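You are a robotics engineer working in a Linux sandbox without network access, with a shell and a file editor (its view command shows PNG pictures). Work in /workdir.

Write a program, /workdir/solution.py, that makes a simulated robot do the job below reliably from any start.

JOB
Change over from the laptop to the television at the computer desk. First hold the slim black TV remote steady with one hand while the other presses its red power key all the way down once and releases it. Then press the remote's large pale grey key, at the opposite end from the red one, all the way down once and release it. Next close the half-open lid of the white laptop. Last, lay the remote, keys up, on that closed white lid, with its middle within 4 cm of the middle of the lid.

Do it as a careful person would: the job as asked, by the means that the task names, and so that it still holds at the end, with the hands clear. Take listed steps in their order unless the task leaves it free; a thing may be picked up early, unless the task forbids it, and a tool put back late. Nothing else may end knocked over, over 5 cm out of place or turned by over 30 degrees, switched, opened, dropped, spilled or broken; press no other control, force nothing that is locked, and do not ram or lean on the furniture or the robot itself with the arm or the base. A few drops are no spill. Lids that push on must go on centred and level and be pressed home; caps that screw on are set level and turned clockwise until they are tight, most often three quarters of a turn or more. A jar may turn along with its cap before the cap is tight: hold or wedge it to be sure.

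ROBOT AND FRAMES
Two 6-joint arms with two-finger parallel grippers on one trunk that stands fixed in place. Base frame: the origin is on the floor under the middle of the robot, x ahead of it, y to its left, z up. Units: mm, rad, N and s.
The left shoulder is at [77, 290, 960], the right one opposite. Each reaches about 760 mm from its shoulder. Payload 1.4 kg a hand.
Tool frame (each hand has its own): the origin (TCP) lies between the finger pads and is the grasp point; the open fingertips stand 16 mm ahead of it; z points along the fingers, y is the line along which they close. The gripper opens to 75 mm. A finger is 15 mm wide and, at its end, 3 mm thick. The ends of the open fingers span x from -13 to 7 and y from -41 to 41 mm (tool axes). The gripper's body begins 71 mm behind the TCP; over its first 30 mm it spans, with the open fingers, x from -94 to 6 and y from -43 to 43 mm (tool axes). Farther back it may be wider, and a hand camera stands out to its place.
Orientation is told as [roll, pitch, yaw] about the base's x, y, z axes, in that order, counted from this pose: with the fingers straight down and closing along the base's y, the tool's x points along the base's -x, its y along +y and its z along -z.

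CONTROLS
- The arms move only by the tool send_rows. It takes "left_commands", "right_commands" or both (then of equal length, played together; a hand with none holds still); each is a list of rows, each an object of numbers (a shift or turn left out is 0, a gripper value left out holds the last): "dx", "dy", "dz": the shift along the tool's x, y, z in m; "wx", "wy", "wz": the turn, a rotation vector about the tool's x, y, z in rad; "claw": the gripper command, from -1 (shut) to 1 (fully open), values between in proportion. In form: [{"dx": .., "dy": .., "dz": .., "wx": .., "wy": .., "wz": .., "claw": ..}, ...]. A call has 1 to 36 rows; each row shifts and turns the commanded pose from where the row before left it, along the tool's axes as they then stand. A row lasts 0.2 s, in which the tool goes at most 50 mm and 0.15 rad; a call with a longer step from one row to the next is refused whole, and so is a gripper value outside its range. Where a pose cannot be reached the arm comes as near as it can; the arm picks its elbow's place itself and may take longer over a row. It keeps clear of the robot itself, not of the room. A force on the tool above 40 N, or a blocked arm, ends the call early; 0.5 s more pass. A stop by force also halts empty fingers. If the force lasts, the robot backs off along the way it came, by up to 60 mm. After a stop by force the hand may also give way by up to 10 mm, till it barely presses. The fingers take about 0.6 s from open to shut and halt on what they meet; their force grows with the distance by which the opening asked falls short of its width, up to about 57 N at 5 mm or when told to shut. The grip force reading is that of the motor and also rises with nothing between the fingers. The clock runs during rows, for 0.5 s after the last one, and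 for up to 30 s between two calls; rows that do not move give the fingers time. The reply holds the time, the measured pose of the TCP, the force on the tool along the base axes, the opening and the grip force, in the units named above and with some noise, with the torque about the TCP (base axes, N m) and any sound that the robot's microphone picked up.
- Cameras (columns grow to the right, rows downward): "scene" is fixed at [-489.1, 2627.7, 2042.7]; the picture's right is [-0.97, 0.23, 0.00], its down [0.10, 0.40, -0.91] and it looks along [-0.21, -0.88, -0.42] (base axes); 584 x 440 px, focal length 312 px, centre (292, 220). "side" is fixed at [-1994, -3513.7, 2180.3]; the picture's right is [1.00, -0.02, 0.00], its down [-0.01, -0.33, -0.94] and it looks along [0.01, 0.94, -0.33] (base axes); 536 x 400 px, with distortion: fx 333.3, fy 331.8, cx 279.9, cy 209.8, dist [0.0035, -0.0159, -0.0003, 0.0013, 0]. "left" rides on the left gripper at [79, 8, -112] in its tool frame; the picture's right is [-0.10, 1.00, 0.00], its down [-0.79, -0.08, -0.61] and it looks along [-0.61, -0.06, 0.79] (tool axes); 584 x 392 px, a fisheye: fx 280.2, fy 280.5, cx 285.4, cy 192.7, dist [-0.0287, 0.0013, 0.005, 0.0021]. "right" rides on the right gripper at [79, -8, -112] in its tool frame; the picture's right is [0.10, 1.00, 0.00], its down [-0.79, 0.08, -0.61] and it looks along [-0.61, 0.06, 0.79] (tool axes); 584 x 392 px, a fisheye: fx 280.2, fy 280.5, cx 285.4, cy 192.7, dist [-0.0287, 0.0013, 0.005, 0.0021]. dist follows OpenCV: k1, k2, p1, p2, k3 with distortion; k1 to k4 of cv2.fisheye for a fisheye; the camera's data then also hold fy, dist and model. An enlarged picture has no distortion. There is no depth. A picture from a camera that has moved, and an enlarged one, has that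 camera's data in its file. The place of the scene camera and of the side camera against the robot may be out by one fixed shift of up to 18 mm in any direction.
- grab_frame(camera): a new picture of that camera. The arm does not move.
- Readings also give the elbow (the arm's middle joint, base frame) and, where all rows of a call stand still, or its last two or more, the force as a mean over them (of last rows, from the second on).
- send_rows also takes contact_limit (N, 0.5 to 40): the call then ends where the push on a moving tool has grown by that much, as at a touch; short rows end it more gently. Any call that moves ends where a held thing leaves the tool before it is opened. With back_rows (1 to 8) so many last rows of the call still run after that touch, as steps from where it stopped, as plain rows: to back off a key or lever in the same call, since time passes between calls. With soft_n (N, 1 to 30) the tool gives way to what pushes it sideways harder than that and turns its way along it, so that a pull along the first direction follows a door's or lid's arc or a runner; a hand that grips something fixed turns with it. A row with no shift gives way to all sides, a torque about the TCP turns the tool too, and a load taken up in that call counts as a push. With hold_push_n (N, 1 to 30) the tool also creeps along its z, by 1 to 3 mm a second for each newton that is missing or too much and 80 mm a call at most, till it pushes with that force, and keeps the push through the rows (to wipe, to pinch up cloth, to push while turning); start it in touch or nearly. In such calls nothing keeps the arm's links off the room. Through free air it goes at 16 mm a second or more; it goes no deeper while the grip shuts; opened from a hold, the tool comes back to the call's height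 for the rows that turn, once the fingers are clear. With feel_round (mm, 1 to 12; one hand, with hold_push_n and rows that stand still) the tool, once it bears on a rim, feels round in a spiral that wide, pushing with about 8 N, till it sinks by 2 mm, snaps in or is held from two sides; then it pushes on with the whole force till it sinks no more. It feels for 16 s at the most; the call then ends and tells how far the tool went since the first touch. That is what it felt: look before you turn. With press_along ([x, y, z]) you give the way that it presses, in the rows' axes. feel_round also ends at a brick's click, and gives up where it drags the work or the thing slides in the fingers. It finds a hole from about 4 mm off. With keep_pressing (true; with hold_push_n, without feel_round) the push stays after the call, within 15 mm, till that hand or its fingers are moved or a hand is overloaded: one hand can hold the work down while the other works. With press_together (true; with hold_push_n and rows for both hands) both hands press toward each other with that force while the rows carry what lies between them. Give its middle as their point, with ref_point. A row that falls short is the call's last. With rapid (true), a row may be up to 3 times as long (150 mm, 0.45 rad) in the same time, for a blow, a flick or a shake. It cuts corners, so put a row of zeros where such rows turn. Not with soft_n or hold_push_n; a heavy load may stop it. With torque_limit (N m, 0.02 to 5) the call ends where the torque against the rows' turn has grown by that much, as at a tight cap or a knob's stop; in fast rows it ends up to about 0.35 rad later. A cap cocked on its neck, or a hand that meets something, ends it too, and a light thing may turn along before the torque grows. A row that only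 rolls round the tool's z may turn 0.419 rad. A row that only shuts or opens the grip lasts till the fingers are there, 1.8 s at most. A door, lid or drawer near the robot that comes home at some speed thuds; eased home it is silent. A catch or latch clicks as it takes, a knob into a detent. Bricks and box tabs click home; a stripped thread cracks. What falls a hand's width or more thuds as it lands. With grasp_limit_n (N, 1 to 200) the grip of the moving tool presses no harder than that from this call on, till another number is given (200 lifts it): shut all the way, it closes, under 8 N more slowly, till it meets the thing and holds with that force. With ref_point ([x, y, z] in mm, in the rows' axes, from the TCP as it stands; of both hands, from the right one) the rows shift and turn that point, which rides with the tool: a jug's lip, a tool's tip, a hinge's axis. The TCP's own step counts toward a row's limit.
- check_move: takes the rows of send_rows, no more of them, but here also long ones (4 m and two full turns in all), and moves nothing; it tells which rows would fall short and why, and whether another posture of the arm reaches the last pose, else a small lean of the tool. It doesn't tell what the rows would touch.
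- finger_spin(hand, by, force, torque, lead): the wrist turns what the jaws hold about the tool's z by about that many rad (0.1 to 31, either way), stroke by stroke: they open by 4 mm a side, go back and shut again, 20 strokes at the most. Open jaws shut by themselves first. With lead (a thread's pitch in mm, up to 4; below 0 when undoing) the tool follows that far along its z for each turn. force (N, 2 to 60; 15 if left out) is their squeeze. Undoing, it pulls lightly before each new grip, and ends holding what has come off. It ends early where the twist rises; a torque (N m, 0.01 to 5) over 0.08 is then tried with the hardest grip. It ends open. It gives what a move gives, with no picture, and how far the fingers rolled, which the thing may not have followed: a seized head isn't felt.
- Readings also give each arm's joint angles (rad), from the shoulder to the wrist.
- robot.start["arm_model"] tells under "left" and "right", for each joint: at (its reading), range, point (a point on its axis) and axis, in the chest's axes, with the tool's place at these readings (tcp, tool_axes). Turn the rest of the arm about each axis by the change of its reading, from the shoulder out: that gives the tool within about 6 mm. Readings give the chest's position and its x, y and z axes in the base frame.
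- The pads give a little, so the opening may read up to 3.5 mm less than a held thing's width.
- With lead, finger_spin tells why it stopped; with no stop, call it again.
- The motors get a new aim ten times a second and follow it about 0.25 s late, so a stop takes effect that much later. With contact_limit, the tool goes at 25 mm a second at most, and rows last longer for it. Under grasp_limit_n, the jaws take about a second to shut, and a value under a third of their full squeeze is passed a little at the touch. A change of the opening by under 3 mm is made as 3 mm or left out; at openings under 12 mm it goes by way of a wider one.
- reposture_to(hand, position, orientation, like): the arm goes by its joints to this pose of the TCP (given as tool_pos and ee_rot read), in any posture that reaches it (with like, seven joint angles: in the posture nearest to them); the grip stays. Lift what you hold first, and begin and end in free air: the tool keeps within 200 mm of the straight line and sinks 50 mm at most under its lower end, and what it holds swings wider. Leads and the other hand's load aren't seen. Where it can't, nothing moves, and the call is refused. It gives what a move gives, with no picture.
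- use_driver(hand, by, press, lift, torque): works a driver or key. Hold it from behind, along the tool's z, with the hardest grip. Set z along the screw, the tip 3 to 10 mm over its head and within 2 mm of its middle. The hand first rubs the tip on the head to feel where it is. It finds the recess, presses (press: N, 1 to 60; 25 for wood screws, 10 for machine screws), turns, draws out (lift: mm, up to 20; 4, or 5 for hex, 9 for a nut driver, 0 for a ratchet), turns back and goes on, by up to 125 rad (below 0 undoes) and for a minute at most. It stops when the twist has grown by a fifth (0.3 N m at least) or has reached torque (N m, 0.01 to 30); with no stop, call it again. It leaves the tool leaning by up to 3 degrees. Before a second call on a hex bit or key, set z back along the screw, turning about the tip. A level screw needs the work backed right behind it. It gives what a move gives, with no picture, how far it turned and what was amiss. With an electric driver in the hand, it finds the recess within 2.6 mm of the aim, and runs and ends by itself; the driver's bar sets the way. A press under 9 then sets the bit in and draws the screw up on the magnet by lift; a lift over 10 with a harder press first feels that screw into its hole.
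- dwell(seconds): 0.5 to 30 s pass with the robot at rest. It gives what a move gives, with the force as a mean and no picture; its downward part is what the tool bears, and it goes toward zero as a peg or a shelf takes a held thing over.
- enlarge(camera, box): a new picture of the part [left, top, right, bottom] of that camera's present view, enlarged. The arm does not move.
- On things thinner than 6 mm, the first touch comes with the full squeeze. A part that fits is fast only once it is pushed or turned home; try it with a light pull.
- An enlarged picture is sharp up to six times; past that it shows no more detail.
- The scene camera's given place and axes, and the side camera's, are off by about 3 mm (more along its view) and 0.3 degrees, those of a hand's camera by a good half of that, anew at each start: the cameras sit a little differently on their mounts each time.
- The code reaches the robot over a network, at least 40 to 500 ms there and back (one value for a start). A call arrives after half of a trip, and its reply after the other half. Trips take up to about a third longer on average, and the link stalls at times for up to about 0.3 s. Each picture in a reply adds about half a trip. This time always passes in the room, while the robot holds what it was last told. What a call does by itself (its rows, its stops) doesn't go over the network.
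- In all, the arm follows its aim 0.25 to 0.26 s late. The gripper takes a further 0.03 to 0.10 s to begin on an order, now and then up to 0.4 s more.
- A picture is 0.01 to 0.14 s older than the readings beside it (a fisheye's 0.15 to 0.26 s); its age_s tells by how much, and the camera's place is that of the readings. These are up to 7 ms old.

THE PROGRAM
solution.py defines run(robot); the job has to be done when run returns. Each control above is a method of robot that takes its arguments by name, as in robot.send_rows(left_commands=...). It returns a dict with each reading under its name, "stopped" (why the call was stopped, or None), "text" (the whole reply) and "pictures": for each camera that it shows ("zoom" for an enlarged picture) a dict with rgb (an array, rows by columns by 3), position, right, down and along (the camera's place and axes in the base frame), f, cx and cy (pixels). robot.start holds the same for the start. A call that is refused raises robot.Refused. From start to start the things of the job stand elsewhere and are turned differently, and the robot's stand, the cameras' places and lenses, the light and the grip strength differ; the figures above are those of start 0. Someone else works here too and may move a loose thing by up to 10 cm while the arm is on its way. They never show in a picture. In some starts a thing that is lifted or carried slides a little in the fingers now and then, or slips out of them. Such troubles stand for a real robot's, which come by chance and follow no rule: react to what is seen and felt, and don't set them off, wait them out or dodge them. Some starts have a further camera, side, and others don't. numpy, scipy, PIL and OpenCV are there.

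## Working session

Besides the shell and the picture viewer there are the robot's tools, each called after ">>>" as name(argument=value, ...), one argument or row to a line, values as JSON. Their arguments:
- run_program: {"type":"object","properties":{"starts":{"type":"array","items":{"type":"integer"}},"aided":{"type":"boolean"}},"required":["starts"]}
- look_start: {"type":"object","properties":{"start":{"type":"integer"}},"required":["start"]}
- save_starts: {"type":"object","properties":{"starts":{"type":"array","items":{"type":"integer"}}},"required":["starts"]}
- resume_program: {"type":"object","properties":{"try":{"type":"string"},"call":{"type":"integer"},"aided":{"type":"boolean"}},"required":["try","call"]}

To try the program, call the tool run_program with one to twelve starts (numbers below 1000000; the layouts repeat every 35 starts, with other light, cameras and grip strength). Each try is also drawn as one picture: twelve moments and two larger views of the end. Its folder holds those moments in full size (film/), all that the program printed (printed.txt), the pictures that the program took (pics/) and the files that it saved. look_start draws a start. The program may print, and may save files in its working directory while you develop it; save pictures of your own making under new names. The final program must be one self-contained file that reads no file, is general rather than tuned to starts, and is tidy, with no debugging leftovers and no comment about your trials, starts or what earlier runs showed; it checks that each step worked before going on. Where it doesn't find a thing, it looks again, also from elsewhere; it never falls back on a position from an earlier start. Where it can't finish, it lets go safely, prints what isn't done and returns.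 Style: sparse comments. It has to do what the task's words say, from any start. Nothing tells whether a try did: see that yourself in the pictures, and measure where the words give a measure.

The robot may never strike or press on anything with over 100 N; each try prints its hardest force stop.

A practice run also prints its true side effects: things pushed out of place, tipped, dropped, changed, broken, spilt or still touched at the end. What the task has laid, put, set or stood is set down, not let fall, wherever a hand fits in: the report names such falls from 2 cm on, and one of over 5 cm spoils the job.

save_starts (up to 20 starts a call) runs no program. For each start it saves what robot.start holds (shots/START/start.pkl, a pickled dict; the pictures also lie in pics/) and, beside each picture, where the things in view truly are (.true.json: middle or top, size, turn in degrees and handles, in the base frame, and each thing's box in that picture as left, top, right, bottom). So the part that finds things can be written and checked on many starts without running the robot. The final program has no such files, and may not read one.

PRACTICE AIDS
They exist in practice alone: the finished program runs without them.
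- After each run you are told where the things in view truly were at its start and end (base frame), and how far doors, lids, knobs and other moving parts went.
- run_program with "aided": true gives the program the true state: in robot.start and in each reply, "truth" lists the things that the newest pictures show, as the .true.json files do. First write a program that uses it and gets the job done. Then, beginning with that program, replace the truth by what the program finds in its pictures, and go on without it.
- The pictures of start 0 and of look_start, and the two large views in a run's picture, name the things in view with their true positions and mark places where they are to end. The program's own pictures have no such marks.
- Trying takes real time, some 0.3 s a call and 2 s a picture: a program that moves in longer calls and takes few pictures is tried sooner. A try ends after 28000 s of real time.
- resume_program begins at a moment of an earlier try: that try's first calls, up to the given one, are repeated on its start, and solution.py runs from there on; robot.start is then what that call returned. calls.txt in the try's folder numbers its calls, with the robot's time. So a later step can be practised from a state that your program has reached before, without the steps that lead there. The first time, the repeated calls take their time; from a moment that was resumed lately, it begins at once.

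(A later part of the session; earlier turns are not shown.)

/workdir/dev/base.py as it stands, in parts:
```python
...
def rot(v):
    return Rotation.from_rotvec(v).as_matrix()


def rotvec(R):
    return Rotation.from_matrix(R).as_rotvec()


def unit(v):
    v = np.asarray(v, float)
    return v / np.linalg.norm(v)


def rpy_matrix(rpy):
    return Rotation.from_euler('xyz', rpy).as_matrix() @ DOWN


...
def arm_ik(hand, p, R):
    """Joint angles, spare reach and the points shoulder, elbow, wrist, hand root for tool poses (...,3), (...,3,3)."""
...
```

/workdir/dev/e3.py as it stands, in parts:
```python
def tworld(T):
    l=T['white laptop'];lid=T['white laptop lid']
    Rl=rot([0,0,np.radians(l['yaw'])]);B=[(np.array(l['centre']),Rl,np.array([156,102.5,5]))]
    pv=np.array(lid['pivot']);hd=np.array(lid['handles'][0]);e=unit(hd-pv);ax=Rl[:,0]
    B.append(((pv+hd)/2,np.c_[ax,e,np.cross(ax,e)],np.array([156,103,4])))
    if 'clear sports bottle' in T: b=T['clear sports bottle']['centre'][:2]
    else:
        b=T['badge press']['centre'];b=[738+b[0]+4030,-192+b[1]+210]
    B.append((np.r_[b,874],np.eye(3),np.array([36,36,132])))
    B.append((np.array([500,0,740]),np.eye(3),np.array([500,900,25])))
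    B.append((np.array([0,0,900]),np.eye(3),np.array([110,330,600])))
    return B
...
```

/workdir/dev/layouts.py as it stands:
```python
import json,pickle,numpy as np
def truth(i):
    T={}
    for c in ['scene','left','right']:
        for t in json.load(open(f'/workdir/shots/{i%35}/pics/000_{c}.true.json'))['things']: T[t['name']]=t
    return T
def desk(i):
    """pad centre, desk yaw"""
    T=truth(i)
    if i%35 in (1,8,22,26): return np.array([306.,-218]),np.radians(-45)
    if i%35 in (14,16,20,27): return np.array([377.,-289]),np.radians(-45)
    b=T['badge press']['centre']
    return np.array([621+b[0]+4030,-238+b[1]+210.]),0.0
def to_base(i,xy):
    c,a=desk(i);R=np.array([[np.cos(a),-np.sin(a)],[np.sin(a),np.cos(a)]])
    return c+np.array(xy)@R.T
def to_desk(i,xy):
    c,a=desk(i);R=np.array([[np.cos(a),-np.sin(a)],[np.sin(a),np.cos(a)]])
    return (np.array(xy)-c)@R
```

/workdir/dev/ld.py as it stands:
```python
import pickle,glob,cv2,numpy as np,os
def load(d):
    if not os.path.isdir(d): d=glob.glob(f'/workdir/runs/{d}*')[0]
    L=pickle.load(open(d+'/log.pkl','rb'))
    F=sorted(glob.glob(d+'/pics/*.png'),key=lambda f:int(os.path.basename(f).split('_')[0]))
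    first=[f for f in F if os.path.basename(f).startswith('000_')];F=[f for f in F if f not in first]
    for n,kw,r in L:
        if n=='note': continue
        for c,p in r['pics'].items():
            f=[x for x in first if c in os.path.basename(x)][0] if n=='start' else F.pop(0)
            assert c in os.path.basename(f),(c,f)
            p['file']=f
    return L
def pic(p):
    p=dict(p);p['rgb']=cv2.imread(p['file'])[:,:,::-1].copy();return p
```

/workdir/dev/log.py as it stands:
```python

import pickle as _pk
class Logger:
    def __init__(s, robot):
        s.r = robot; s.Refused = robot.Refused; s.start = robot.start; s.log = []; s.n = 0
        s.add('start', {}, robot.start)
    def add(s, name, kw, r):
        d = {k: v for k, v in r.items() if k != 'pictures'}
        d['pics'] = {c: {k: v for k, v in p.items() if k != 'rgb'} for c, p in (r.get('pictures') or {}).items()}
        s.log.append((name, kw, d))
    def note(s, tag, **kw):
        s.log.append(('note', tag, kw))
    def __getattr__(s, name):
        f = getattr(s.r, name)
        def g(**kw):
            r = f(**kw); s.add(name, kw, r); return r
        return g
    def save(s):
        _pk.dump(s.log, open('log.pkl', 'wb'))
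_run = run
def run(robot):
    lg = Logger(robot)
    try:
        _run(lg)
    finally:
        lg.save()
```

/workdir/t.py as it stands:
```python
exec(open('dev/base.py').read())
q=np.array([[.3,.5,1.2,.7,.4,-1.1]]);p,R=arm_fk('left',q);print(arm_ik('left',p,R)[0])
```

>>> run_program(
  starts=[0,14,19,20],
  aided=true,
)

```text
start 0: the program ran to its end; ended at 1 s after 2 calls; force stops 0; side effects: none; picture: runs/007_start0/film.png
truly, at the start (base frame, mm): tv remote middle [459.0, -150.0, 751.0], turned 53.0 degrees; badge press middle [-4030.0, -210.0, 895.0], turned 90.0 degrees; tv remote power key middle [414.0, -116.0, 760.0], slid to -0.0 (shut 0.0, open 2.0); tv remote source key middle [503.0, -183.0, 760.0], slid to -0.0 (shut 0.0, open 2.0); white laptop lid middle [516.0, 92.0, 823.0], turned to 44.7 degrees (shut 0.0, open 110.0); white laptop middle [485.0, 94.0, 745.0], turned -84.0 degrees; earbud case middle [510.0, 390.0, 760.0], turned -70.0 degrees; cracker middle [564.0, 400.0, 765.0], turned -74.0 degrees
truly, at the end (base frame, mm): tv remote middle [459.0, -150.0, 751.0], turned 53.0 degrees; badge press middle [-4030.0, -210.0, 895.0], turned 90.0 degrees; tv remote power key middle [414.0, -116.0, 760.0], slid to -0.0 (shut 0.0, open 2.0); tv remote source key middle [503.0, -183.0, 760.0], slid to -0.0 (shut 0.0, open 2.0); white laptop lid middle [516.0, 92.0, 823.0], turned to 44.7 degrees (shut 0.0, open 110.0); white laptop middle [485.0, 94.0, 745.0], turned -84.0 degrees; earbud case middle [510.0, 390.0, 760.0], turned -70.0 degrees; cracker middle [564.0, 400.0, 765.0], turned -74.0 degrees
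truly, parts that move: tv remote power key slides from 0 (shut) to 2 (open) mm: -0 at the start, -0 to -0 on the way, -0 at the end; tv remote source key slides from 0 (shut) to 2 (open) mm: -0 at the start, -0 to -0 on the way, -0 at the end; white laptop lid turns from 0 (shut) to 110 (open) degrees: 44.7 at the start, 44.7 to 44.7 on the way, 44.7 at the end
left home False
right home False
right 0 home False
left 0 home False

start 14: the program ran to its end; ended at 0 s after 2 calls; force stops 0; side effects: none; picture: runs/007_start14/film.png
truly, at the start (base frame, mm): tv remote middle [381.0, -207.0, 751.0], turned 72.0 degrees; badge press middle [-2893.0, 3018.0, 895.0], turned 45.0 degrees; tv remote power key middle [328.0, -189.0, 760.0], slid to -0.0 (shut 0.0, open 2.0); tv remote source key middle [433.0, -224.0, 760.0], slid to -0.0 (shut 0.0, open 2.0); white laptop lid middle [573.0, 13.0, 823.0], turned to 44.7 degrees (shut 0.0, open 110.0); white laptop middle [593.0, 36.0, 745.0], turned 148.0 degrees; black bottle cap middle [492.0, -339.0, 981.0], turned -45.0 degrees; grey mouse pad middle [377.0, -289.0, 741.0], turned -47.0 degrees; computer mouse middle [340.0, -339.0, 760.0], turned -45.0 degrees; clear sports bottle middle [492.0, -339.0, 856.0], turned -45.0 degrees; black charger middle [567.0, -369.0, 756.0], turned -35.0 degrees
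truly, at the end (base frame, mm): tv remote middle [381.0, -207.0, 751.0], turned 72.0 degrees; badge press middle [-2893.0, 3018.0, 895.0], turned 45.0 degrees; tv remote power key middle [328.0, -189.0, 760.0], slid to -0.0 (shut 0.0, open 2.0); tv remote source key middle [433.0, -224.0, 760.0], slid to -0.0 (shut 0.0, open 2.0); white laptop lid middle [573.0, 13.0, 823.0], turned to 44.7 degrees (shut 0.0, open 110.0); white laptop middle [593.0, 36.0, 745.0], turned 148.0 degrees; black bottle cap middle [492.0, -339.0, 981.0], turned -45.0 degrees; grey mouse pad middle [377.0, -289.0, 741.0], turned -47.0 degrees; computer mouse middle [340.0, -339.0, 760.0], turned -45.0 degrees; clear sports bottle middle [492.0, -339.0, 856.0], turned -45.0 degrees; black charger middle [567.0, -369.0, 756.0], turned -35.0 degrees
truly, parts that move: tv remote power key slides from 0 (shut) to 2 (open) mm: -0 at the start, -0 to -0 on the way, -0 at the end; tv remote source key slides from 0 (shut) to 2 (open) mm: -0 at the start, -0 to -0 on the way, -0 at the end; white laptop lid turns from 0 (shut) to 110 (open) degrees: 44.7 at the start, 44.7 to 44.7 on the way, 44.7 at the end
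left home False
right home False
right 0 home False
left 0 home False

start 19: the program ran to its end; ended at 1 s after 2 calls; force stops 0; side effects: none; picture: runs/007_start19/film.png
truly, at the start (base frame, mm): tv remote middle [399.0, -95.0, 751.0], turned 88.0 degrees; badge press middle [-4130.0, -160.0, 895.0], turned 90.0 degrees; tv remote power key middle [343.0, -93.0, 760.0], slid to -0.0 (shut 0.0, open 2.0); tv remote source key middle [454.0, -97.0, 760.0], slid to -0.0 (shut 0.0, open 2.0); white laptop lid middle [538.0, 179.0, 823.0], turned to 44.7 degrees (shut 0.0, open 110.0); white laptop middle [508.0, 183.0, 745.0], turned -88.0 degrees; computer mouse middle [530.0, -250.0, 760.0], turned 0.0 degrees; earbud case middle [410.0, 440.0, 760.0], turned -70.0 degrees; cracker middle [464.0, 450.0, 765.0], turned -74.0 degrees; cracker middle [464.0, 450.0, 757.0], turned -76.0 degrees; grey mouse pad middle [521.0, -188.0, 741.0], turned -3.0 degrees; cracker middle [464.0, 450.0, 748.0], turned -78.0 degrees; cracker tray middle [463.0, 455.0, 752.0], turned -78.0 degrees
truly, at the end (base frame, mm): tv remote middle [399.0, -95.0, 751.0], turned 88.0 degrees; badge press middle [-4130.0, -160.0, 895.0], turned 90.0 degrees; tv remote power key middle [343.0, -93.0, 760.0], slid to -0.0 (shut 0.0, open 2.0); tv remote source key middle [454.0, -97.0, 760.0], slid to -0.0 (shut 0.0, open 2.0); white laptop lid middle [538.0, 179.0, 823.0], turned to 44.7 degrees (shut 0.0, open 110.0); white laptop middle [508.0, 183.0, 745.0], turned -88.0 degrees; computer mouse middle [530.0, -250.0, 760.0], turned 0.0 degrees; earbud case middle [410.0, 440.0, 760.0], turned -70.0 degrees; cracker middle [464.0, 450.0, 765.0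], turned -74.0 degrees; cracker middle [464.0, 450.0, 757.0], turned -76.0 degrees; grey mouse pad middle [521.0, -188.0, 741.0], turned -3.0 degrees; cracker middle [464.0, 450.0, 748.0], turned -78.0 degrees; cracker tray middle [463.0, 455.0, 752.0], turned -78.0 degrees
truly, parts that move: tv remote power key slides from 0 (shut) to 2 (open) mm: -0 at the start, -0 to -0 on the way, -0 at the end; tv remote source key slides from 0 (shut) to 2 (open) mm: -0 at the start, -0 to -0 on the way, -0 at the end; white laptop lid turns from 0 (shut) to 110 (open) degrees: 44.7 at the start, 44.7 to 44.7 on the way, 44.7 at the end
left home False
right home False
right 0 home False
left 0 home False

start 20: the program ran to its end; ended at 1 s after 2 calls; force stops 0; side effects: none; picture: runs/007_start20/film.png
truly, at the start (base frame, mm): tv remote middle [331.0, -143.0, 751.0], turned 74.0 degrees; badge press middle [-2893.0, 3018.0, 895.0], turned 45.0 degrees; tv remote power key middle [277.0, -127.0, 760.0], slid to -0.0 (shut 0.0, open 2.0); tv remote source key middle [384.0, -158.0, 760.0], slid to -0.0 (shut 0.0, open 2.0); white laptop lid middle [550.0, 11.0, 823.0], turned to 44.7 degrees (shut 0.0, open 110.0); white laptop middle [578.0, 24.0, 745.0], turned 124.0 degrees; black bottle cap middle [492.0, -339.0, 981.0], turned -45.0 degrees; grey mouse pad middle [377.0, -289.0, 741.0], turned -47.0 degrees; clear sports bottle middle [492.0, -339.0, 856.0], turned -45.0 degrees; computer mouse middle [340.0, -339.0, 760.0], turned -45.0 degrees; black charger middle [567.0, -369.0, 756.0], turned -35.0 degrees
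truly, at the end (base frame, mm): tv remote middle [331.0, -143.0, 751.0], turned 74.0 degrees; badge press middle [-2893.0, 3018.0, 895.0], turned 45.0 degrees; tv remote power key middle [277.0, -127.0, 760.0], slid to -0.0 (shut 0.0, open 2.0); tv remote source key middle [384.0, -158.0, 760.0], slid to -0.0 (shut 0.0, open 2.0); white laptop lid middle [550.0, 11.0, 823.0], turned to 44.7 degrees (shut 0.0, open 110.0); white laptop middle [578.0, 24.0, 745.0], turned 124.0 degrees; black bottle cap middle [492.0, -339.0, 981.0], turned -45.0 degrees; grey mouse pad middle [377.0, -289.0, 741.0], turned -47.0 degrees; clear sports bottle middle [492.0, -339.0, 856.0], turned -45.0 degrees; computer mouse middle [340.0, -339.0, 760.0], turned -45.0 degrees; black charger middle [567.0, -369.0, 756.0], turned -35.0 degrees
truly, parts that move: tv remote power key slides from 0 (shut) to 2 (open) mm: -0 at the start, -0 to -0 on the way, -0 at the end; tv remote source key slides from 0 (shut) to 2 (open) mm: -0 at the start, -0 to -0 on the way, -0 at the end; white laptop lid turns from 0 (shut) to 110 (open) degrees: 44.7 at the start, 44.7 to 44.7 on the way, 44.7 at the end
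left home False
right home False
right 0 home False
left 0 home False
```

```bash
cd /workdir; rm -rf runs/007*; sed -i 's/B.append((np.array(\[0,0,900\]),np.eye(3),np.array(\[110,330,600\])))/B.append((np.array([0,0,480]),np.eye(3),np.array([110,330,480])));B.append((np.array([0,0,1200]),np.eye(3),np.array([70,70,400])))/; s/m\*400/m*400+15/' dev/e3.py
cat > dev/mock.py <<'E'
import pickle,json,sys,numpy as np
from scipy.spatial.transform import Rotation as Ro
sys.path.insert(0,'/workdir/dev')
import layouts
DOWN=np.diag([-1.,1,-1])
class Mock:
    class Refused(Exception): pass
    def __init__(s,i):
        s.start=pickle.load(open(f'/workdir/shots/{i}/start.pkl','rb'));s.start['truth']=list(layouts.truth(i).values())
        s.P={h:[np.array(s.start[h+'_tool_pos']),Ro.from_euler('xyz',s.start[h+'_ee_rot']).as_matrix()@DOWN,75.] for h in('left','right')}
        s.n=0
    def rep(s):
        r=dict(s.start);r['pictures']={}
        for h,(p,R,g) in s.P.items():
            r[h+'_tool_pos']=list(p);r[h+'_ee_rot']=list(Ro.from_matrix(R@DOWN).as_euler('xyz'));r[h+'_finger_gap']=g
        return r
    def send_rows(s,**kw):
        s.n+=1
        for h in s.P:
            rows=kw.get(h+'_commands') or [];assert len(rows)<=36
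            for w in rows:
                d=np.array([w.get(k,0) for k in('dx','dy','dz')])*1000;a=np.array([w.get(k,0) for k in('wx','wy','wz')])
                assert np.linalg.norm(d)<=50 and np.linalg.norm(a)<=.15
                s.P[h][0]=s.P[h][0]+s.P[h][1]@d;s.P[h][1]=s.P[h][1]@Ro.from_rotvec(a).as_matrix()
                if 'claw' in w: s.P[h][2]=(w['claw']+1)*37.5
        return s.rep()
    def __getattr__(s,n): return lambda *a,**k:s.rep()
E
cat dev/base.py dev/e3.py > t.py; cat >> t.py <<'E'
import sys;sys.path.insert(0,'dev');from mock import Mock
for i in (0,14,19,20): run(Mock(i))
E
python3 t.py; cat dev/base.py dev/e3.py dev/log.py > solution.py
```

```text
left home True
right home True
right 5 home True
left 5 home False
left home True
right home True
right 5 home True
left 5 home True
left home True
right home True
right 5 home True
left 5 home False
left home True
right home True
right 5 home True
left 5 home True
```

>>> run_program(
  starts=[0,14,19,20],
  aided=true,
)

```text
start 0: the program ran to its end; ended at 83 s after 27 calls; force stops 0; side effects: none; picture: runs/008_start0/film.png
truly, at the start (base frame, mm): tv remote middle [459.0, -150.0, 751.0], turned 53.0 degrees; badge press middle [-4030.0, -210.0, 895.0], turned 90.0 degrees; tv remote power key middle [414.0, -116.0, 760.0], slid to -0.0 (shut 0.0, open 2.0); tv remote source key middle [503.0, -183.0, 760.0], slid to -0.0 (shut 0.0, open 2.0); white laptop lid middle [516.0, 92.0, 823.0], turned to 44.7 degrees (shut 0.0, open 110.0); white laptop middle [485.0, 94.0, 745.0], turned -84.0 degrees; earbud case middle [510.0, 390.0, 760.0], turned -70.0 degrees; cracker middle [564.0, 400.0, 765.0], turned -74.0 degrees
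truly, at the end (base frame, mm): tv remote middle [459.0, -150.0, 751.0], turned 53.0 degrees; badge press middle [-4030.0, -210.0, 895.0], turned 90.0 degrees; tv remote power key middle [414.0, -116.0, 760.0], slid to -0.0 (shut 0.0, open 2.0); tv remote source key middle [503.0, -183.0, 760.0], slid to -0.0 (shut 0.0, open 2.0); white laptop lid middle [516.0, 92.0, 823.0], turned to 44.7 degrees (shut 0.0, open 110.0); white laptop middle [485.0, 94.0, 745.0], turned -84.0 degrees; grey mouse pad middle [621.0, -238.0, 741.0], turned -3.0 degrees; computer mouse middle [630.0, -300.0, 760.0], turned 0.0 degrees; clear sports bottle middle [738.0, -192.0, 856.0], turned 0.0 degrees; black charger middle [812.0, -160.0, 756.0], turned 10.0 degrees
truly, parts that move: tv remote power key slides from 0 (shut) to 2 (open) mm: -0 at the start, -0 to -0 on the way, -0 at the end; tv remote source key slides from 0 (shut) to 2 (open) mm: -0 at the start, -0 to -0 on the way, -0 at the end; white laptop lid turns from 0 (shut) to 110 (open) degrees: 44.7 at the start, 44.7 to 44.7 on the way, 44.7 at the end; monitor power key slides from 0 (shut) to 2 (open) mm: -0 at the start, -0 to -0 on the way, -0 at the end
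left home True
right home True
right 5 home True
left 5 home False

start 14: the program ran to its end; ended at 54 s after 26 calls; force stops 0; side effects: none; picture: runs/008_start14/film.png
truly, at the start (base frame, mm): tv remote middle [381.0, -207.0, 751.0], turned 72.0 degrees; badge press middle [-2893.0, 3018.0, 895.0], turned 45.0 degrees; tv remote power key middle [328.0, -189.0, 760.0], slid to -0.0 (shut 0.0, open 2.0); tv remote source key middle [433.0, -224.0, 760.0], slid to -0.0 (shut 0.0, open 2.0); white laptop lid middle [573.0, 13.0, 823.0], turned to 44.7 degrees (shut 0.0, open 110.0); white laptop middle [593.0, 36.0, 745.0], turned 148.0 degrees; black bottle cap middle [492.0, -339.0, 981.0], turned -45.0 degrees; grey mouse pad middle [377.0, -289.0, 741.0], turned -47.0 degrees; computer mouse middle [340.0, -339.0, 760.0], turned -45.0 degrees; clear sports bottle middle [492.0, -339.0, 856.0], turned -45.0 degrees; black charger middle [567.0, -369.0, 756.0], turned -35.0 degrees
truly, at the end (base frame, mm): tv remote middle [381.0, -207.0, 751.0], turned 72.0 degrees; badge press middle [-2893.0, 3018.0, 895.0], turned 45.0 degrees; tv remote power key middle [328.0, -189.0, 760.0], slid to -0.0 (shut 0.0, open 2.0); tv remote source key middle [433.0, -224.0, 760.0], slid to -0.0 (shut 0.0, open 2.0); white laptop lid middle [573.0, 13.0, 823.0], turned to 44.7 degrees (shut 0.0, open 110.0); white laptop middle [593.0, 36.0, 745.0], turned 148.0 degrees; black bottle cap middle [492.0, -339.0, 981.0], turned -45.0 degrees; clear sports bottle middle [492.0, -339.0, 856.0], turned -45.0 degrees; computer mouse middle [340.0, -339.0, 760.0], turned -45.0 degrees; grey mouse pad middle [377.0, -289.0, 741.0], turned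 -47.0 degrees; monitor power key middle [608.0, -371.0, 806.0], slid to -0.0 (shut 0.0, open 2.0)
truly, parts that move: tv remote power key slides from 0 (shut) to 2 (open) mm: -0 at the start, -0 to -0 on the way, -0 at the end; tv remote source key slides from 0 (shut) to 2 (open) mm: -0 at the start, -0 to -0 on the way, -0 at the end; white laptop lid turns from 0 (shut) to 110 (open) degrees: 44.7 at the start, 44.7 to 44.7 on the way, 44.7 at the end; monitor power key slides from 0 (shut) to 2 (open) mm: -0 at the start, -0 to -0 on the way, -0 at the end
left home True
right home True
right 5 home True
left 5 home True

start 19: the program ran to its end; ended at 91 s after 28 calls; force stops 0; side effects: none; picture: runs/008_start19/film.png
truly, at the start (base frame, mm): tv remote middle [399.0, -95.0, 751.0], turned 88.0 degrees; badge press middle [-4130.0, -160.0, 895.0], turned 90.0 degrees; tv remote power key middle [343.0, -93.0, 760.0], slid to -0.0 (shut 0.0, open 2.0); tv remote source key middle [454.0, -97.0, 760.0], slid to -0.0 (shut 0.0, open 2.0); white laptop lid middle [538.0, 179.0, 823.0], turned to 44.7 degrees (shut 0.0, open 110.0); white laptop middle [508.0, 183.0, 745.0], turned -88.0 degrees; computer mouse middle [530.0, -250.0, 760.0], turned 0.0 degrees; earbud case middle [410.0, 440.0, 760.0], turned -70.0 degrees; cracker middle [464.0, 450.0, 765.0], turned -74.0 degrees; cracker middle [464.0, 450.0, 757.0], turned -76.0 degrees; grey mouse pad middle [521.0, -188.0, 741.0], turned -3.0 degrees; cracker middle [464.0, 450.0, 748.0], turned -78.0 degrees; cracker tray middle [463.0, 455.0, 752.0], turned -78.0 degrees
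truly, at the end (base frame, mm): tv remote middle [399.0, -95.0, 751.0], turned 88.0 degrees; badge press middle [-4130.0, -160.0, 895.0], turned 90.0 degrees; tv remote power key middle [343.0, -93.0, 760.0], slid to -0.0 (shut 0.0, open 2.0); tv remote source key middle [454.0, -97.0, 760.0], slid to -0.0 (shut 0.0, open 2.0); white laptop lid middle [538.0, 179.0, 823.0], turned to 44.7 degrees (shut 0.0, open 110.0); white laptop middle [508.0, 183.0, 745.0], turned -88.0 degrees; grey mouse pad middle [521.0, -188.0, 741.0], turned -3.0 degrees; computer mouse middle [530.0, -250.0, 760.0], turned 0.0 degrees; clear sports bottle middle [638.0, -142.0, 856.0], turned 0.0 degrees; black bottle cap middle [638.0, -142.0, 981.0], turned 0.0 degrees; black charger middle [712.0, -110.0, 756.0], turned 10.0 degrees; tied charging lead middle [786.0, -50.0, 751.0], turned 86.0 degrees; small grey cup middle [795.0, -200.0, 765.0], turned 0.0 degrees; monitor middle [759.0, 188.0, 943.0], turned -88.0 degrees
truly, parts that move: tv remote power key slides from 0 (shut) to 2 (open) mm: -0 at the start, -0 to -0 on the way, -0 at the end; tv remote source key slides from 0 (shut) to 2 (open) mm: -0 at the start, -0 to -0 on the way, -0 at the end; white laptop lid turns from 0 (shut) to 110 (open) degrees: 44.7 at the start, 44.7 to 44.7 on the way, 44.7 at the end; monitor power key slides from 0 (shut) to 2 (open) mm: -0 at the start, -0 to -0 on the way, -0 at the end
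left home True
right home True
right 5 home True
left 5 home False

start 20: the program ran to its end; ended at 78 s after 26 calls; force stops 0; side effects: none; picture: runs/008_start20/film.png
truly, at the start (base frame, mm): tv remote middle [331.0, -143.0, 751.0], turned 74.0 degrees; badge press middle [-2893.0, 3018.0, 895.0], turned 45.0 degrees; tv remote power key middle [277.0, -127.0, 760.0], slid to -0.0 (shut 0.0, open 2.0); tv remote source key middle [384.0, -158.0, 760.0], slid to -0.0 (shut 0.0, open 2.0); white laptop lid middle [550.0, 11.0, 823.0], turned to 44.7 degrees (shut 0.0, open 110.0); white laptop middle [578.0, 24.0, 745.0], turned 124.0 degrees; black bottle cap middle [492.0, -339.0, 981.0], turned -45.0 degrees; grey mouse pad middle [377.0, -289.0, 741.0], turned -47.0 degrees; clear sports bottle middle [492.0, -339.0, 856.0], turned -45.0 degrees; computer mouse middle [340.0, -339.0, 760.0], turned -45.0 degrees; black charger middle [567.0, -369.0, 756.0], turned -35.0 degrees
truly, at the end (base frame, mm): tv remote middle [331.0, -143.0, 751.0], turned 74.0 degrees; badge press middle [-2893.0, 3018.0, 895.0], turned 45.0 degrees; tv remote power key middle [277.0, -127.0, 760.0], slid to -0.0 (shut 0.0, open 2.0); tv remote source key middle [384.0, -158.0, 760.0], slid to -0.0 (shut 0.0, open 2.0); white laptop lid middle [550.0, 11.0, 823.0], turned to 44.7 degrees (shut 0.0, open 110.0); white laptop middle [578.0, 24.0, 745.0], turned 124.0 degrees; black bottle cap middle [492.0, -339.0, 981.0], turned -45.0 degrees; clear sports bottle middle [492.0, -339.0, 856.0], turned -45.0 degrees; computer mouse middle [340.0, -339.0, 760.0], turned -45.0 degrees; grey mouse pad middle [377.0, -289.0, 741.0], turned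 -47.0 degrees
truly, parts that move: tv remote power key slides from 0 (shut) to 2 (open) mm: -0 at the start, -0 to -0 on the way, -0 at the end; tv remote source key slides from 0 (shut) to 2 (open) mm: -0 at the start, -0 to -0 on the way, -0 at the end; white laptop lid turns from 0 (shut) to 110 (open) degrees: 44.7 at the start, 44.7 to 44.7 on the way, 44.7 at the end; monitor power key slides from 0 (shut) to 2 (open) mm: -0 at the start, -0 to -0 on the way, -0 at the end
left home True
right home True
right 5 home True
left 5 home True
```

```bash
cd /workdir; cat > t.py <<'E'
exec(open('dev/ld.py').read())
rows=[]
for s in (0,14,19,20):
    L=load(f'runs/008_start{s}')
    ims=[cv2.resize(cv2.imread(r['pics']['zoom']['file']),(200,200),interpolation=cv2.INTER_AREA) for n,kw,r in L if n=='enlarge']
    rows.append(np.hstack(ims))
cv2.imwrite('tmp/a.png',np.vstack(rows))
E
python3 t.py
```

```text
(no output)
```

View /workdir/tmp/a.png

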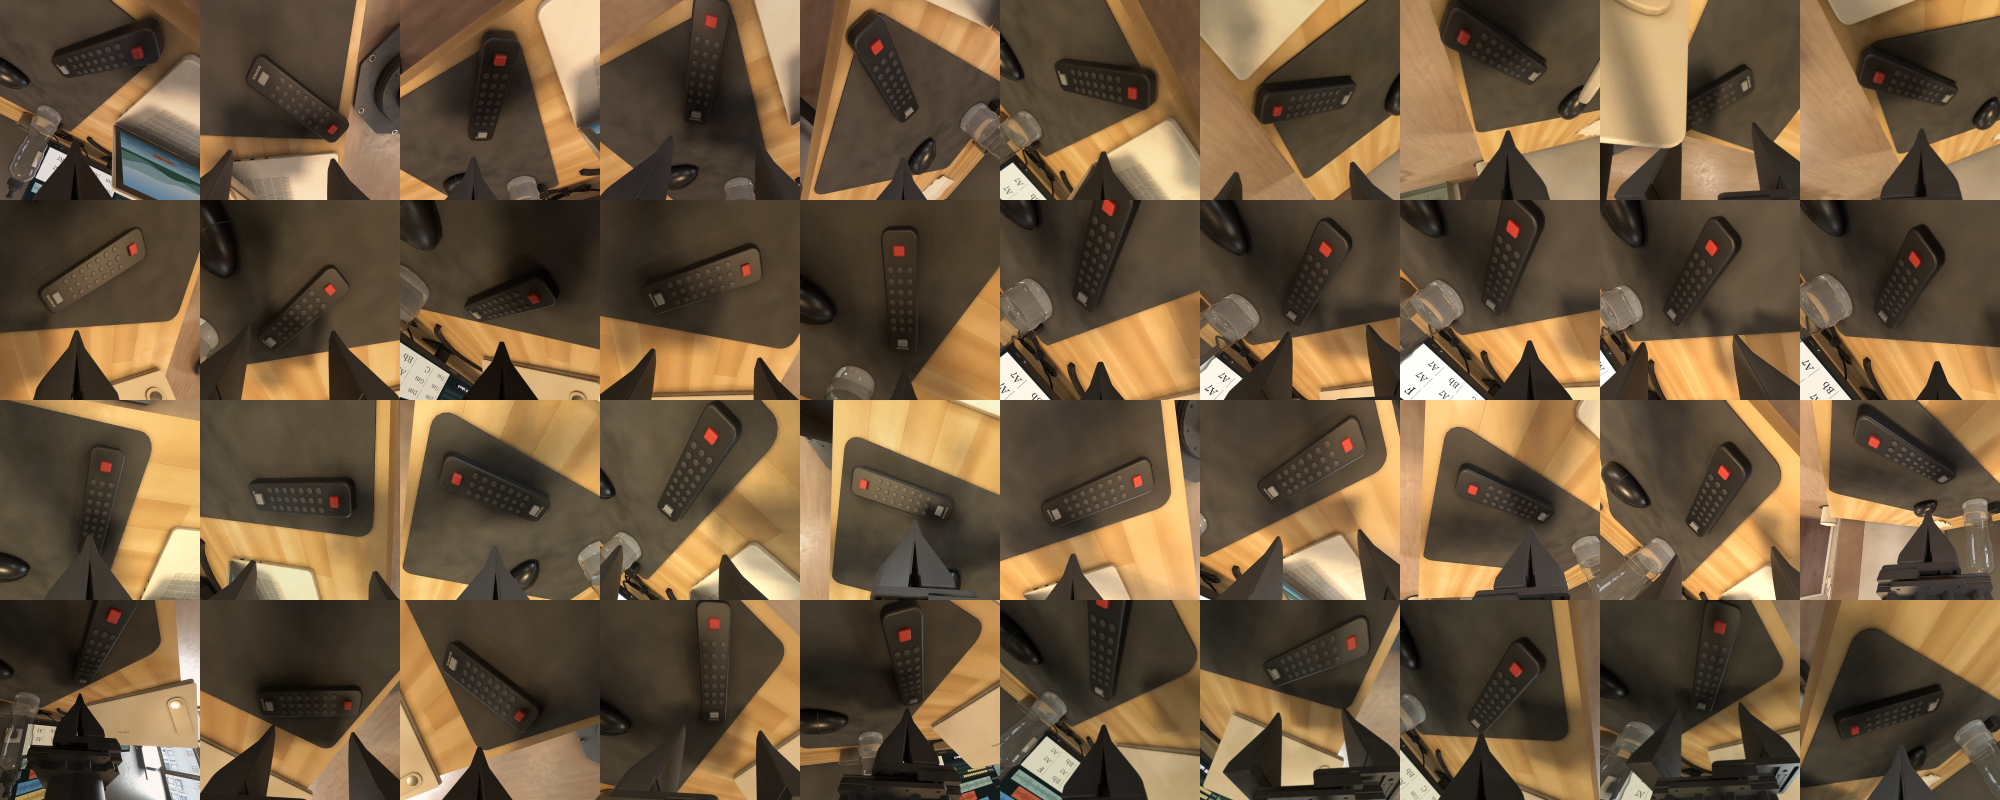

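```bash
cd /workdir; cat > dev/cam.py <<'E'


class View:
    """A picture with its camera; points are in the base frame."""

    def __init__(self, pic):
        self.rgb = np.asarray(pic['rgb'])
        self.place = np.array(pic['position'], float)
        u, _, vt = np.linalg.svd(np.array([pic['right'], pic['down'], pic['along']], float).T)
        self.axes = u @ vt
        self.f = np.array([pic['f'], pic.get('fy', pic['f'])], float)
        self.centre = np.array([pic['cx'], pic['cy']], float) - 0.5
        self.dist = np.asarray(pic['dist'], float) if pic.get('model') == 'fisheye' else None

    def bend(self, t):
        return t * (1 + sum(k * t ** (2 * i + 2) for i, k in enumerate(self.dist)))

    def project(self, points):
        c = (points - self.place) @ self.axes
        if self.dist is None:
            return self.centre + self.f * c[..., :2] / np.maximum(c[..., 2:], 1e-3)
        r = np.hypot(c[..., 0], c[..., 1])[..., None] + 1e-9
        return self.centre + self.f * c[..., :2] / r * self.bend(np.minimum(np.arctan2(r, c[..., 2:]), 1.5))

    def rays(self, pixels):
        xy = (np.asarray(pixels, float) - self.centre) / self.f
        r = np.linalg.norm(xy, axis=-1, keepdims=True) + 1e-9
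        if self.dist is None:
            t = np.arctan(r)
        else:
            t = r.copy()
            for _ in range(5):
                t += r - self.bend(t)
        return np.concatenate([xy / r * np.sin(t), np.cos(t)], -1) @ self.axes.T

    def on_plane(self, pixels, z):
        d = self.rays(pixels)
        return self.place + d * (z - self.place[2]) / np.minimum(d[..., 2:], -1e-3)


def sample(image, uv):
    """Bilinear values of an image at pixel places (...,2); 0 outside."""
    flat = np.clip(uv, -50, 5000).astype(np.float32).reshape(-1, 2)
    n = len(flat)
    flat = np.concatenate([flat, np.zeros((-n % 1024, 2), np.float32)]).reshape(-1, 1024, 2)
    out = cv2.remap(image, flat, None, cv2.INTER_LINEAR)
    return out.reshape(-1, *image.shape[2:])[:n].reshape(*uv.shape[:-1], *image.shape[2:])
E
cat > t.py <<'E'
exec(open('dev/base.py').read());exec(open('dev/cam.py').read());exec(open('dev/ld.py').read());exec(open('dev/layouts.py').read())
print(np.mean([np.linalg.norm(np.array(truth(i)[k]['centre'][:2])-truth(i)['tv remote']['centre'][:2]) for i in range(35) for k in ['tv remote power key'] if k in truth(i)]),np.mean([np.linalg.norm(np.array(truth(i)[k]['centre'][:2])-truth(i)['tv remote']['centre'][:2]) for i in range(35) for k in ['tv remote source key'] if k in truth(i)]))
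rows=[]
for s in (0,14,19,20):
    L=load(f'runs/008_start{s}');r=truth(s)['tv remote'];R=rot([0,0,np.radians(r['yaw'])]);c=np.array(r['centre'])+[0,0,9]
    ims=[]
    for n,kw,rr in L:
        if n!='enlarge': continue
        v=View(pic(rr['pics']['zoom']))
        x,y=np.meshgrid(np.arange(-55,55,.7),np.arange(105,-105,-.7))
        im=sample(v.rgb[:,:,::-1].copy(),v.project(c+np.stack([x,y,0*x],-1)@R.T))
        im=(255*(im/255.)**0.7).astype('u1').copy()
        cv2.rectangle(im,(int(35/.7),int(30/.7)),(int(75/.7),int(180/.7)),(0,255,0),1)
        ims.append(im)
    rows.append(np.hstack(ims))
cv2.imwrite('tmp/a.png',np.vstack(rows))
E
python3 t.py
```

```text
56.078126953803825 54.94966107593521
```

View /workdir/tmp/a.png

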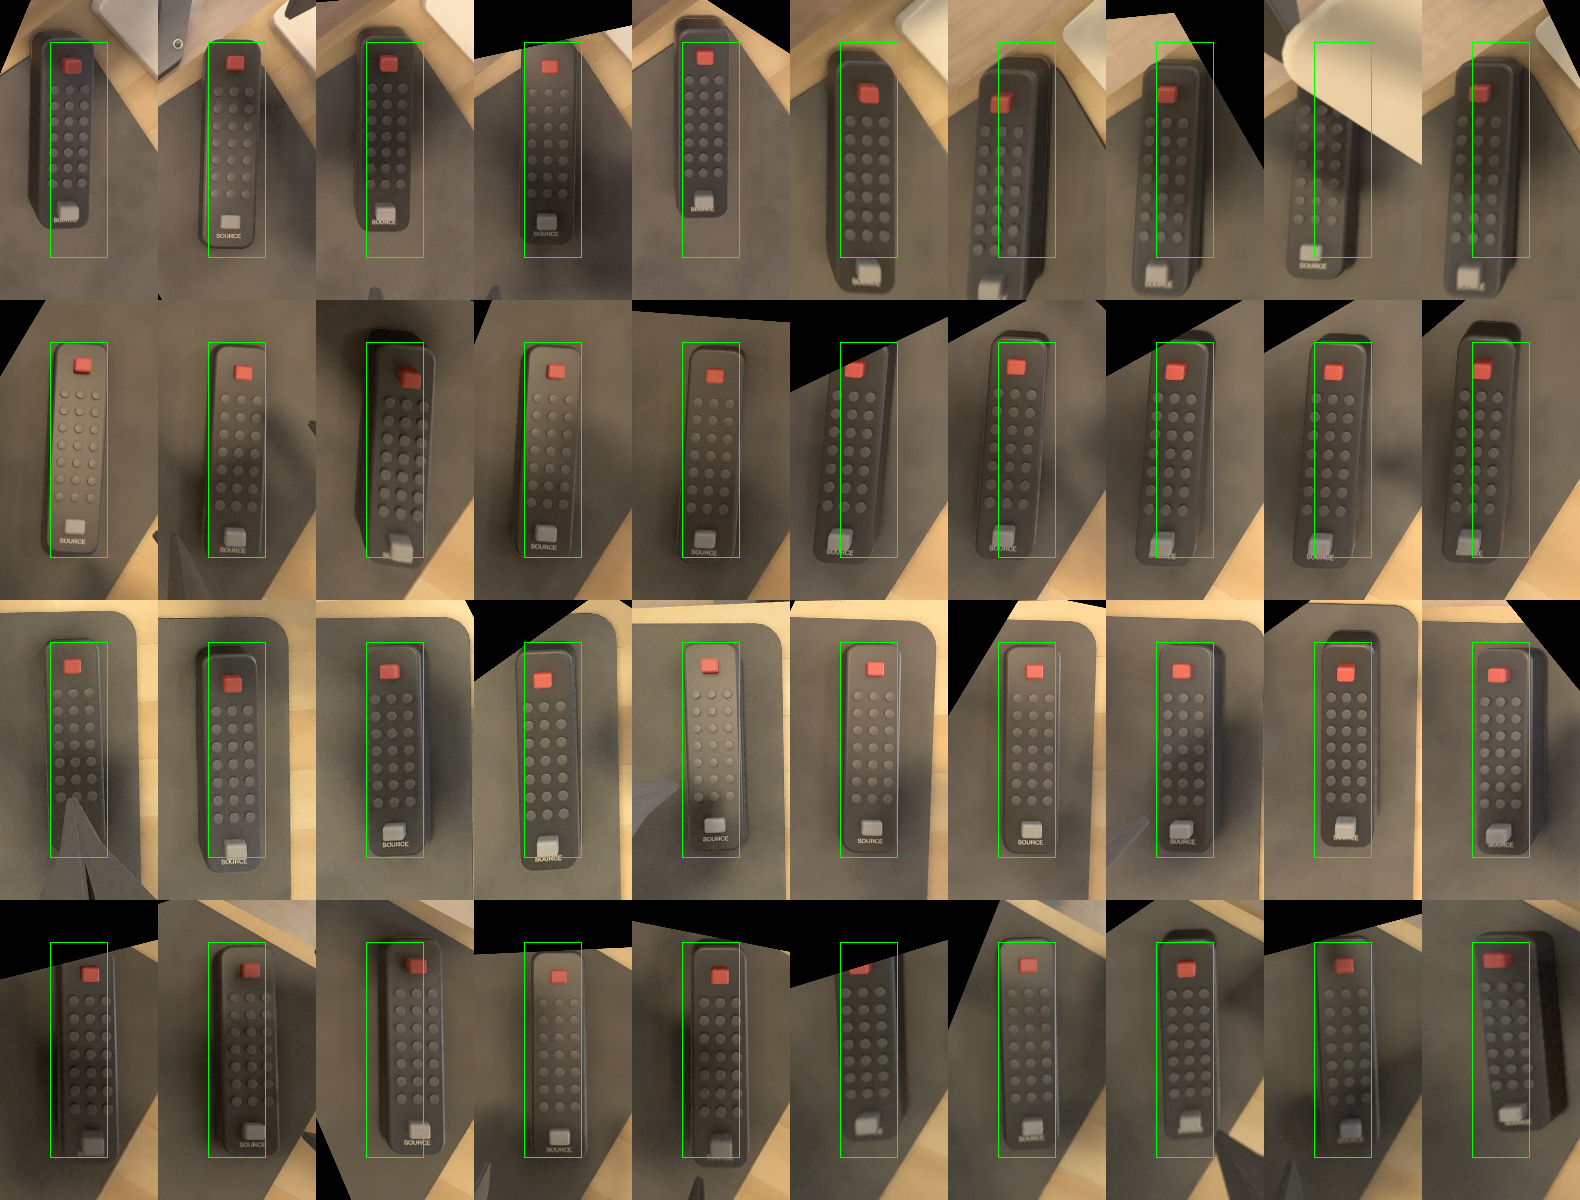

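```bash
cd /workdir; sed -i 's/^from scipy.spatial.transform import Rotation/from scipy.optimize import least_squares\nfrom scipy.spatial.transform import Rotation/' dev/base.py; cat > dev/remote.py <<'E'


# The remote's frame: origin in the middle of its top face, x from the red key to the grey one, z up.
RED_KEY, GREY_KEY = np.array([-56.0, 0.0, 3.0]), np.array([55.0, 0.0, 3.0])
SMALL_KEYS = np.array([(12.0 * i, 10.5 * j, 0.7) for i in range(-3, 4) for j in (-1, 0, 1)])
GRAIN = 0.5


def redness(rgb):
    r, g, b = np.moveaxis(rgb.astype(np.float32), -1, 0)
    return (r - g - 1.2 * np.abs(g - b)) / (r + 15.0)


def red_spots(view, z):
    """Places on the plane z of red patches that are the size of the power key, the likeliest first."""
    n, labels, stats, centres = cv2.connectedComponentsWithStats((redness(view.rgb) > 0.27).astype(np.uint8))
    grey = view.rgb.mean(-1).astype(np.float32)
    ring = np.array([(math.cos(a), math.sin(a), 0) for a in np.arange(0, 6.28, 0.4)]) * 13.0
    spots = []
    for i in range(1, n):
        if stats[i, 4] < 4 or view.rays(centres[i])[2] > -0.2:
            continue
        p, px, py = view.on_plane(centres[i] + np.array([[0, 0], [1, 0], [0, 1]]), z)
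        area = stats[i, 4] * np.linalg.norm(np.cross(px - p, py - p))
        if 25 < area < 420:
            around = np.median(sample(grey, view.project(p + ring))) / view.rgb[labels == i][:, 0].mean()
            spots.append((around + 0.2 * abs(math.log(area / 130)), p))
    return [p for cost, p in sorted(spots, key=lambda s: s[0]) if cost < 0.95]


def plane_picture(view, image, origin, axes, half):
    x, y = np.meshgrid(*(np.arange(-h, h + 1e-6, GRAIN) for h in half))
    return sample(image, view.project(origin + np.stack([x, y], -1) @ axes[:, :2].T))


def dot_likeness(flat):
    r = np.hypot(*np.meshgrid(*[np.arange(-10, 11) * GRAIN] * 2))
    dot = np.clip(3.7 - r, 0, 1) - 0.3 * np.exp(-(r - 3.9) ** 2)
    flat = cv2.GaussianBlur(flat, (0, 0), 0.8) + 1e-3 * (np.indices(flat.shape).sum(0) % 2).astype(np.float32)
    return cv2.matchTemplate(cv2.copyMakeBorder(flat, *[10] * 4, cv2.BORDER_REPLICATE),
                             dot.astype(np.float32), cv2.TM_CCOEFF_NORMED)


def solve_pose(view, model, pixels, origin, axes, z):
    def pose(v):
        return origin + v[:3], rot(v[3:] / 100) @ axes

    def misfit(v):
        p, R = pose(v)
        scale = np.linalg.norm(p - view.place) / view.f[0]
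        err = (view.project(p + model @ R.T) - pixels).ravel() * scale / 0.15
        return np.r_[err, R[:2, 2] / 0.08, (p[2] - z) / 30.0]

    fit = least_squares(misfit, np.zeros(6), loss='soft_l1', max_nfev=40)
    return (*pose(fit.x), np.linalg.norm(fit.fun[:-3].reshape(-1, 2), axis=1) * 0.15)


def fit_remote(view, red, z):
    """The remote's pose from its small keys, searched for around the red key; None if they are not there."""
    light = np.log(view.rgb.mean(-1) + 4.0).astype(np.float32)
    like = np.clip(dot_likeness(plane_picture(view, light, red, np.eye(3), (125, 125))), 0, 0.75)
    like = cv2.dilate(like, np.ones((3, 3), np.uint8))
    grid = np.stack(np.meshgrid(np.radians(np.arange(0, 360, 1.5)), np.arange(0.8, 1.26, 0.025), (-0.12, 0, 0.12),
                                (-2.0, 0, 2.0), (-2.0, 0, 2.0)), -1).reshape(-1, 5).astype(np.float32)
    az, stretch, shear, dx, dy = grid.T[..., None]
    rel = (SMALL_KEYS - RED_KEY).astype(np.float32)
    a, b = stretch * rel[:, 0] + shear * rel[:, 1] + dx, np.sqrt(stretch) * rel[:, 1] + dy
    xy = np.stack([a * np.cos(az) - b * np.sin(az), a * np.sin(az) + b * np.cos(az)], -1)
    best = sample(like, (xy + 125) / GRAIN).sum(-1).argmax()
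    axes = rot([0, 0, grid[best, 0]])
    pixels = view.project(red + np.c_[xy[best], np.zeros(len(rel))])
    origin, axes, _ = solve_pose(view, SMALL_KEYS, pixels, red - axes @ RED_KEY, axes, z)
    for reach in (8, 5, 4):
        top = origin + axes[:, 2] * SMALL_KEYS[0, 2]
        like = dot_likeness(plane_picture(view, light, top, axes, (50, 25)))
        model, found = [], []
        for key in SMALL_KEYS:
            i, j = np.round((key[:2] + (50, 25)) / GRAIN).astype(int) - reach
            patch = like[j:j + 2 * reach + 1, i:i + 2 * reach + 1]
            v, u = np.unravel_index(patch.argmax(), patch.shape)
            if patch[v, u] > 0.45 and 0 < min(u, v) and max(u, v) < 2 * reach:
                lines = patch[v, u - 1:u + 2], patch[v - 1:v + 2, u]
                peak = np.array([i + u, j + v]) + [0.5 * (w[0] - w[2]) / (w[0] - 2 * w[1] + w[2] - 1e-9) for w in lines]
                model.append(key)
                found.append(top + axes[:, :2] @ (peak * GRAIN - (50, 25)))
        if len(model) < 9:
            return None
        origin, axes, miss = solve_pose(view, np.array(model), view.project(np.array(found)), origin, axes, z)
    on_red = sample(redness(view.rgb), view.project(origin + axes @ RED_KEY))
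    if (miss < 0.6).sum() < 9 or on_red < 0.2 or axes[2, 2] < 0.95 or abs(origin[2] - z) > 60:
        return None
    return origin, axes, int((miss < 0.6).sum()), np.median(miss)
E
cat > dev/all.py <<'E'
for _f in ('base','cam','remote','ld','layouts'): exec(open(f'/workdir/dev/{_f}.py').read())
np.set_printoptions(precision=1,suppress=True,linewidth=200)
E
cat > t.py <<'E'
exec(open('dev/all.py').read());import time
rows=[];acc=[];out=[]
for s in (0,14,19,20):
    L=load(f'runs/008_start{s}');r=truth(s)['tv remote'];Rt=rot([0,0,np.radians(r['yaw']-90)]);c=np.array(r['centre'])+[0,0,9]
    for n,kw,rr in L:
        if n=='note' and kw=='cmd': cmd=rr
        if n!='enlarge': continue
        h=kw['camera'];v=View(pic(rr['pics']['zoom']));t=time.time()
        f=None;sp=red_spots(v,762)
        for red in sp[:2]:
            f=fit_remote(v,red,760)
            if f: break
        if not f: print(s,h,'none',len(sp));continue
        o,A,k,m=f
        p=np.array(rr[h+'_tool_pos']);R=rpy_matrix(rr[h+'_ee_rot'])
        C=Rt@A.T;pt=c+C@(p-o)
        q=arm_ik(h,p,R)[0];qt=arm_ik(h,pt,C@R)[0];qc=arm_ik(h,cmd['p'],cmd['R'])[0]
        out.append((s,h,p,R,pt,C@R))
        print(s,h[0],k,'%.2f'%m,'dp',pt-p,'dR',np.degrees(rotvec(C)),'tool',np.degrees(R.T@rotvec(C)),'dq',np.degrees(qt-q),'trk',np.degrees(q-qc),(p-cmd['p'])[2].round(1))
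        x,y=np.meshgrid(np.arange(-85,85,.125),np.arange(-28,28,.125))
        e=unit(v.place-o)@A
        if e[2]>0.85: acc.append(sample(v.rgb[:,:,::-1].copy(),v.project(o+np.stack([x,y,0*x+1.5],-1)@A.T)))
im=np.median(acc,0).astype('u1');im=(255*(im/255.)**0.7).astype('u1').copy();print(len(acc))
for g in (-75,-56,0,55,75): cv2.line(im,(int((g+85)*8),0),(int((g+85)*8),999),(0,255,0),1)
for g in (-20,0,20): cv2.line(im,(0,int((g+28)*8)),(1999,int((g+28)*8)),(0,255,0),1)
cv2.imwrite('tmp/a.png',im);pickle.dump(out,open('tmp/err.pkl','wb'));print(time.time()-t)
E
python3 t.py
```

```text
Traceback (most recent call last):
  File "/workdir/t.py", line 11, in <module>
    f=fit_remote(v,red,760)
  File "<string>", line 89, in fit_remote
  File "<string>", line 47, in sample
TypeError: reshape() takes exactly 1 argument (0 given)
```

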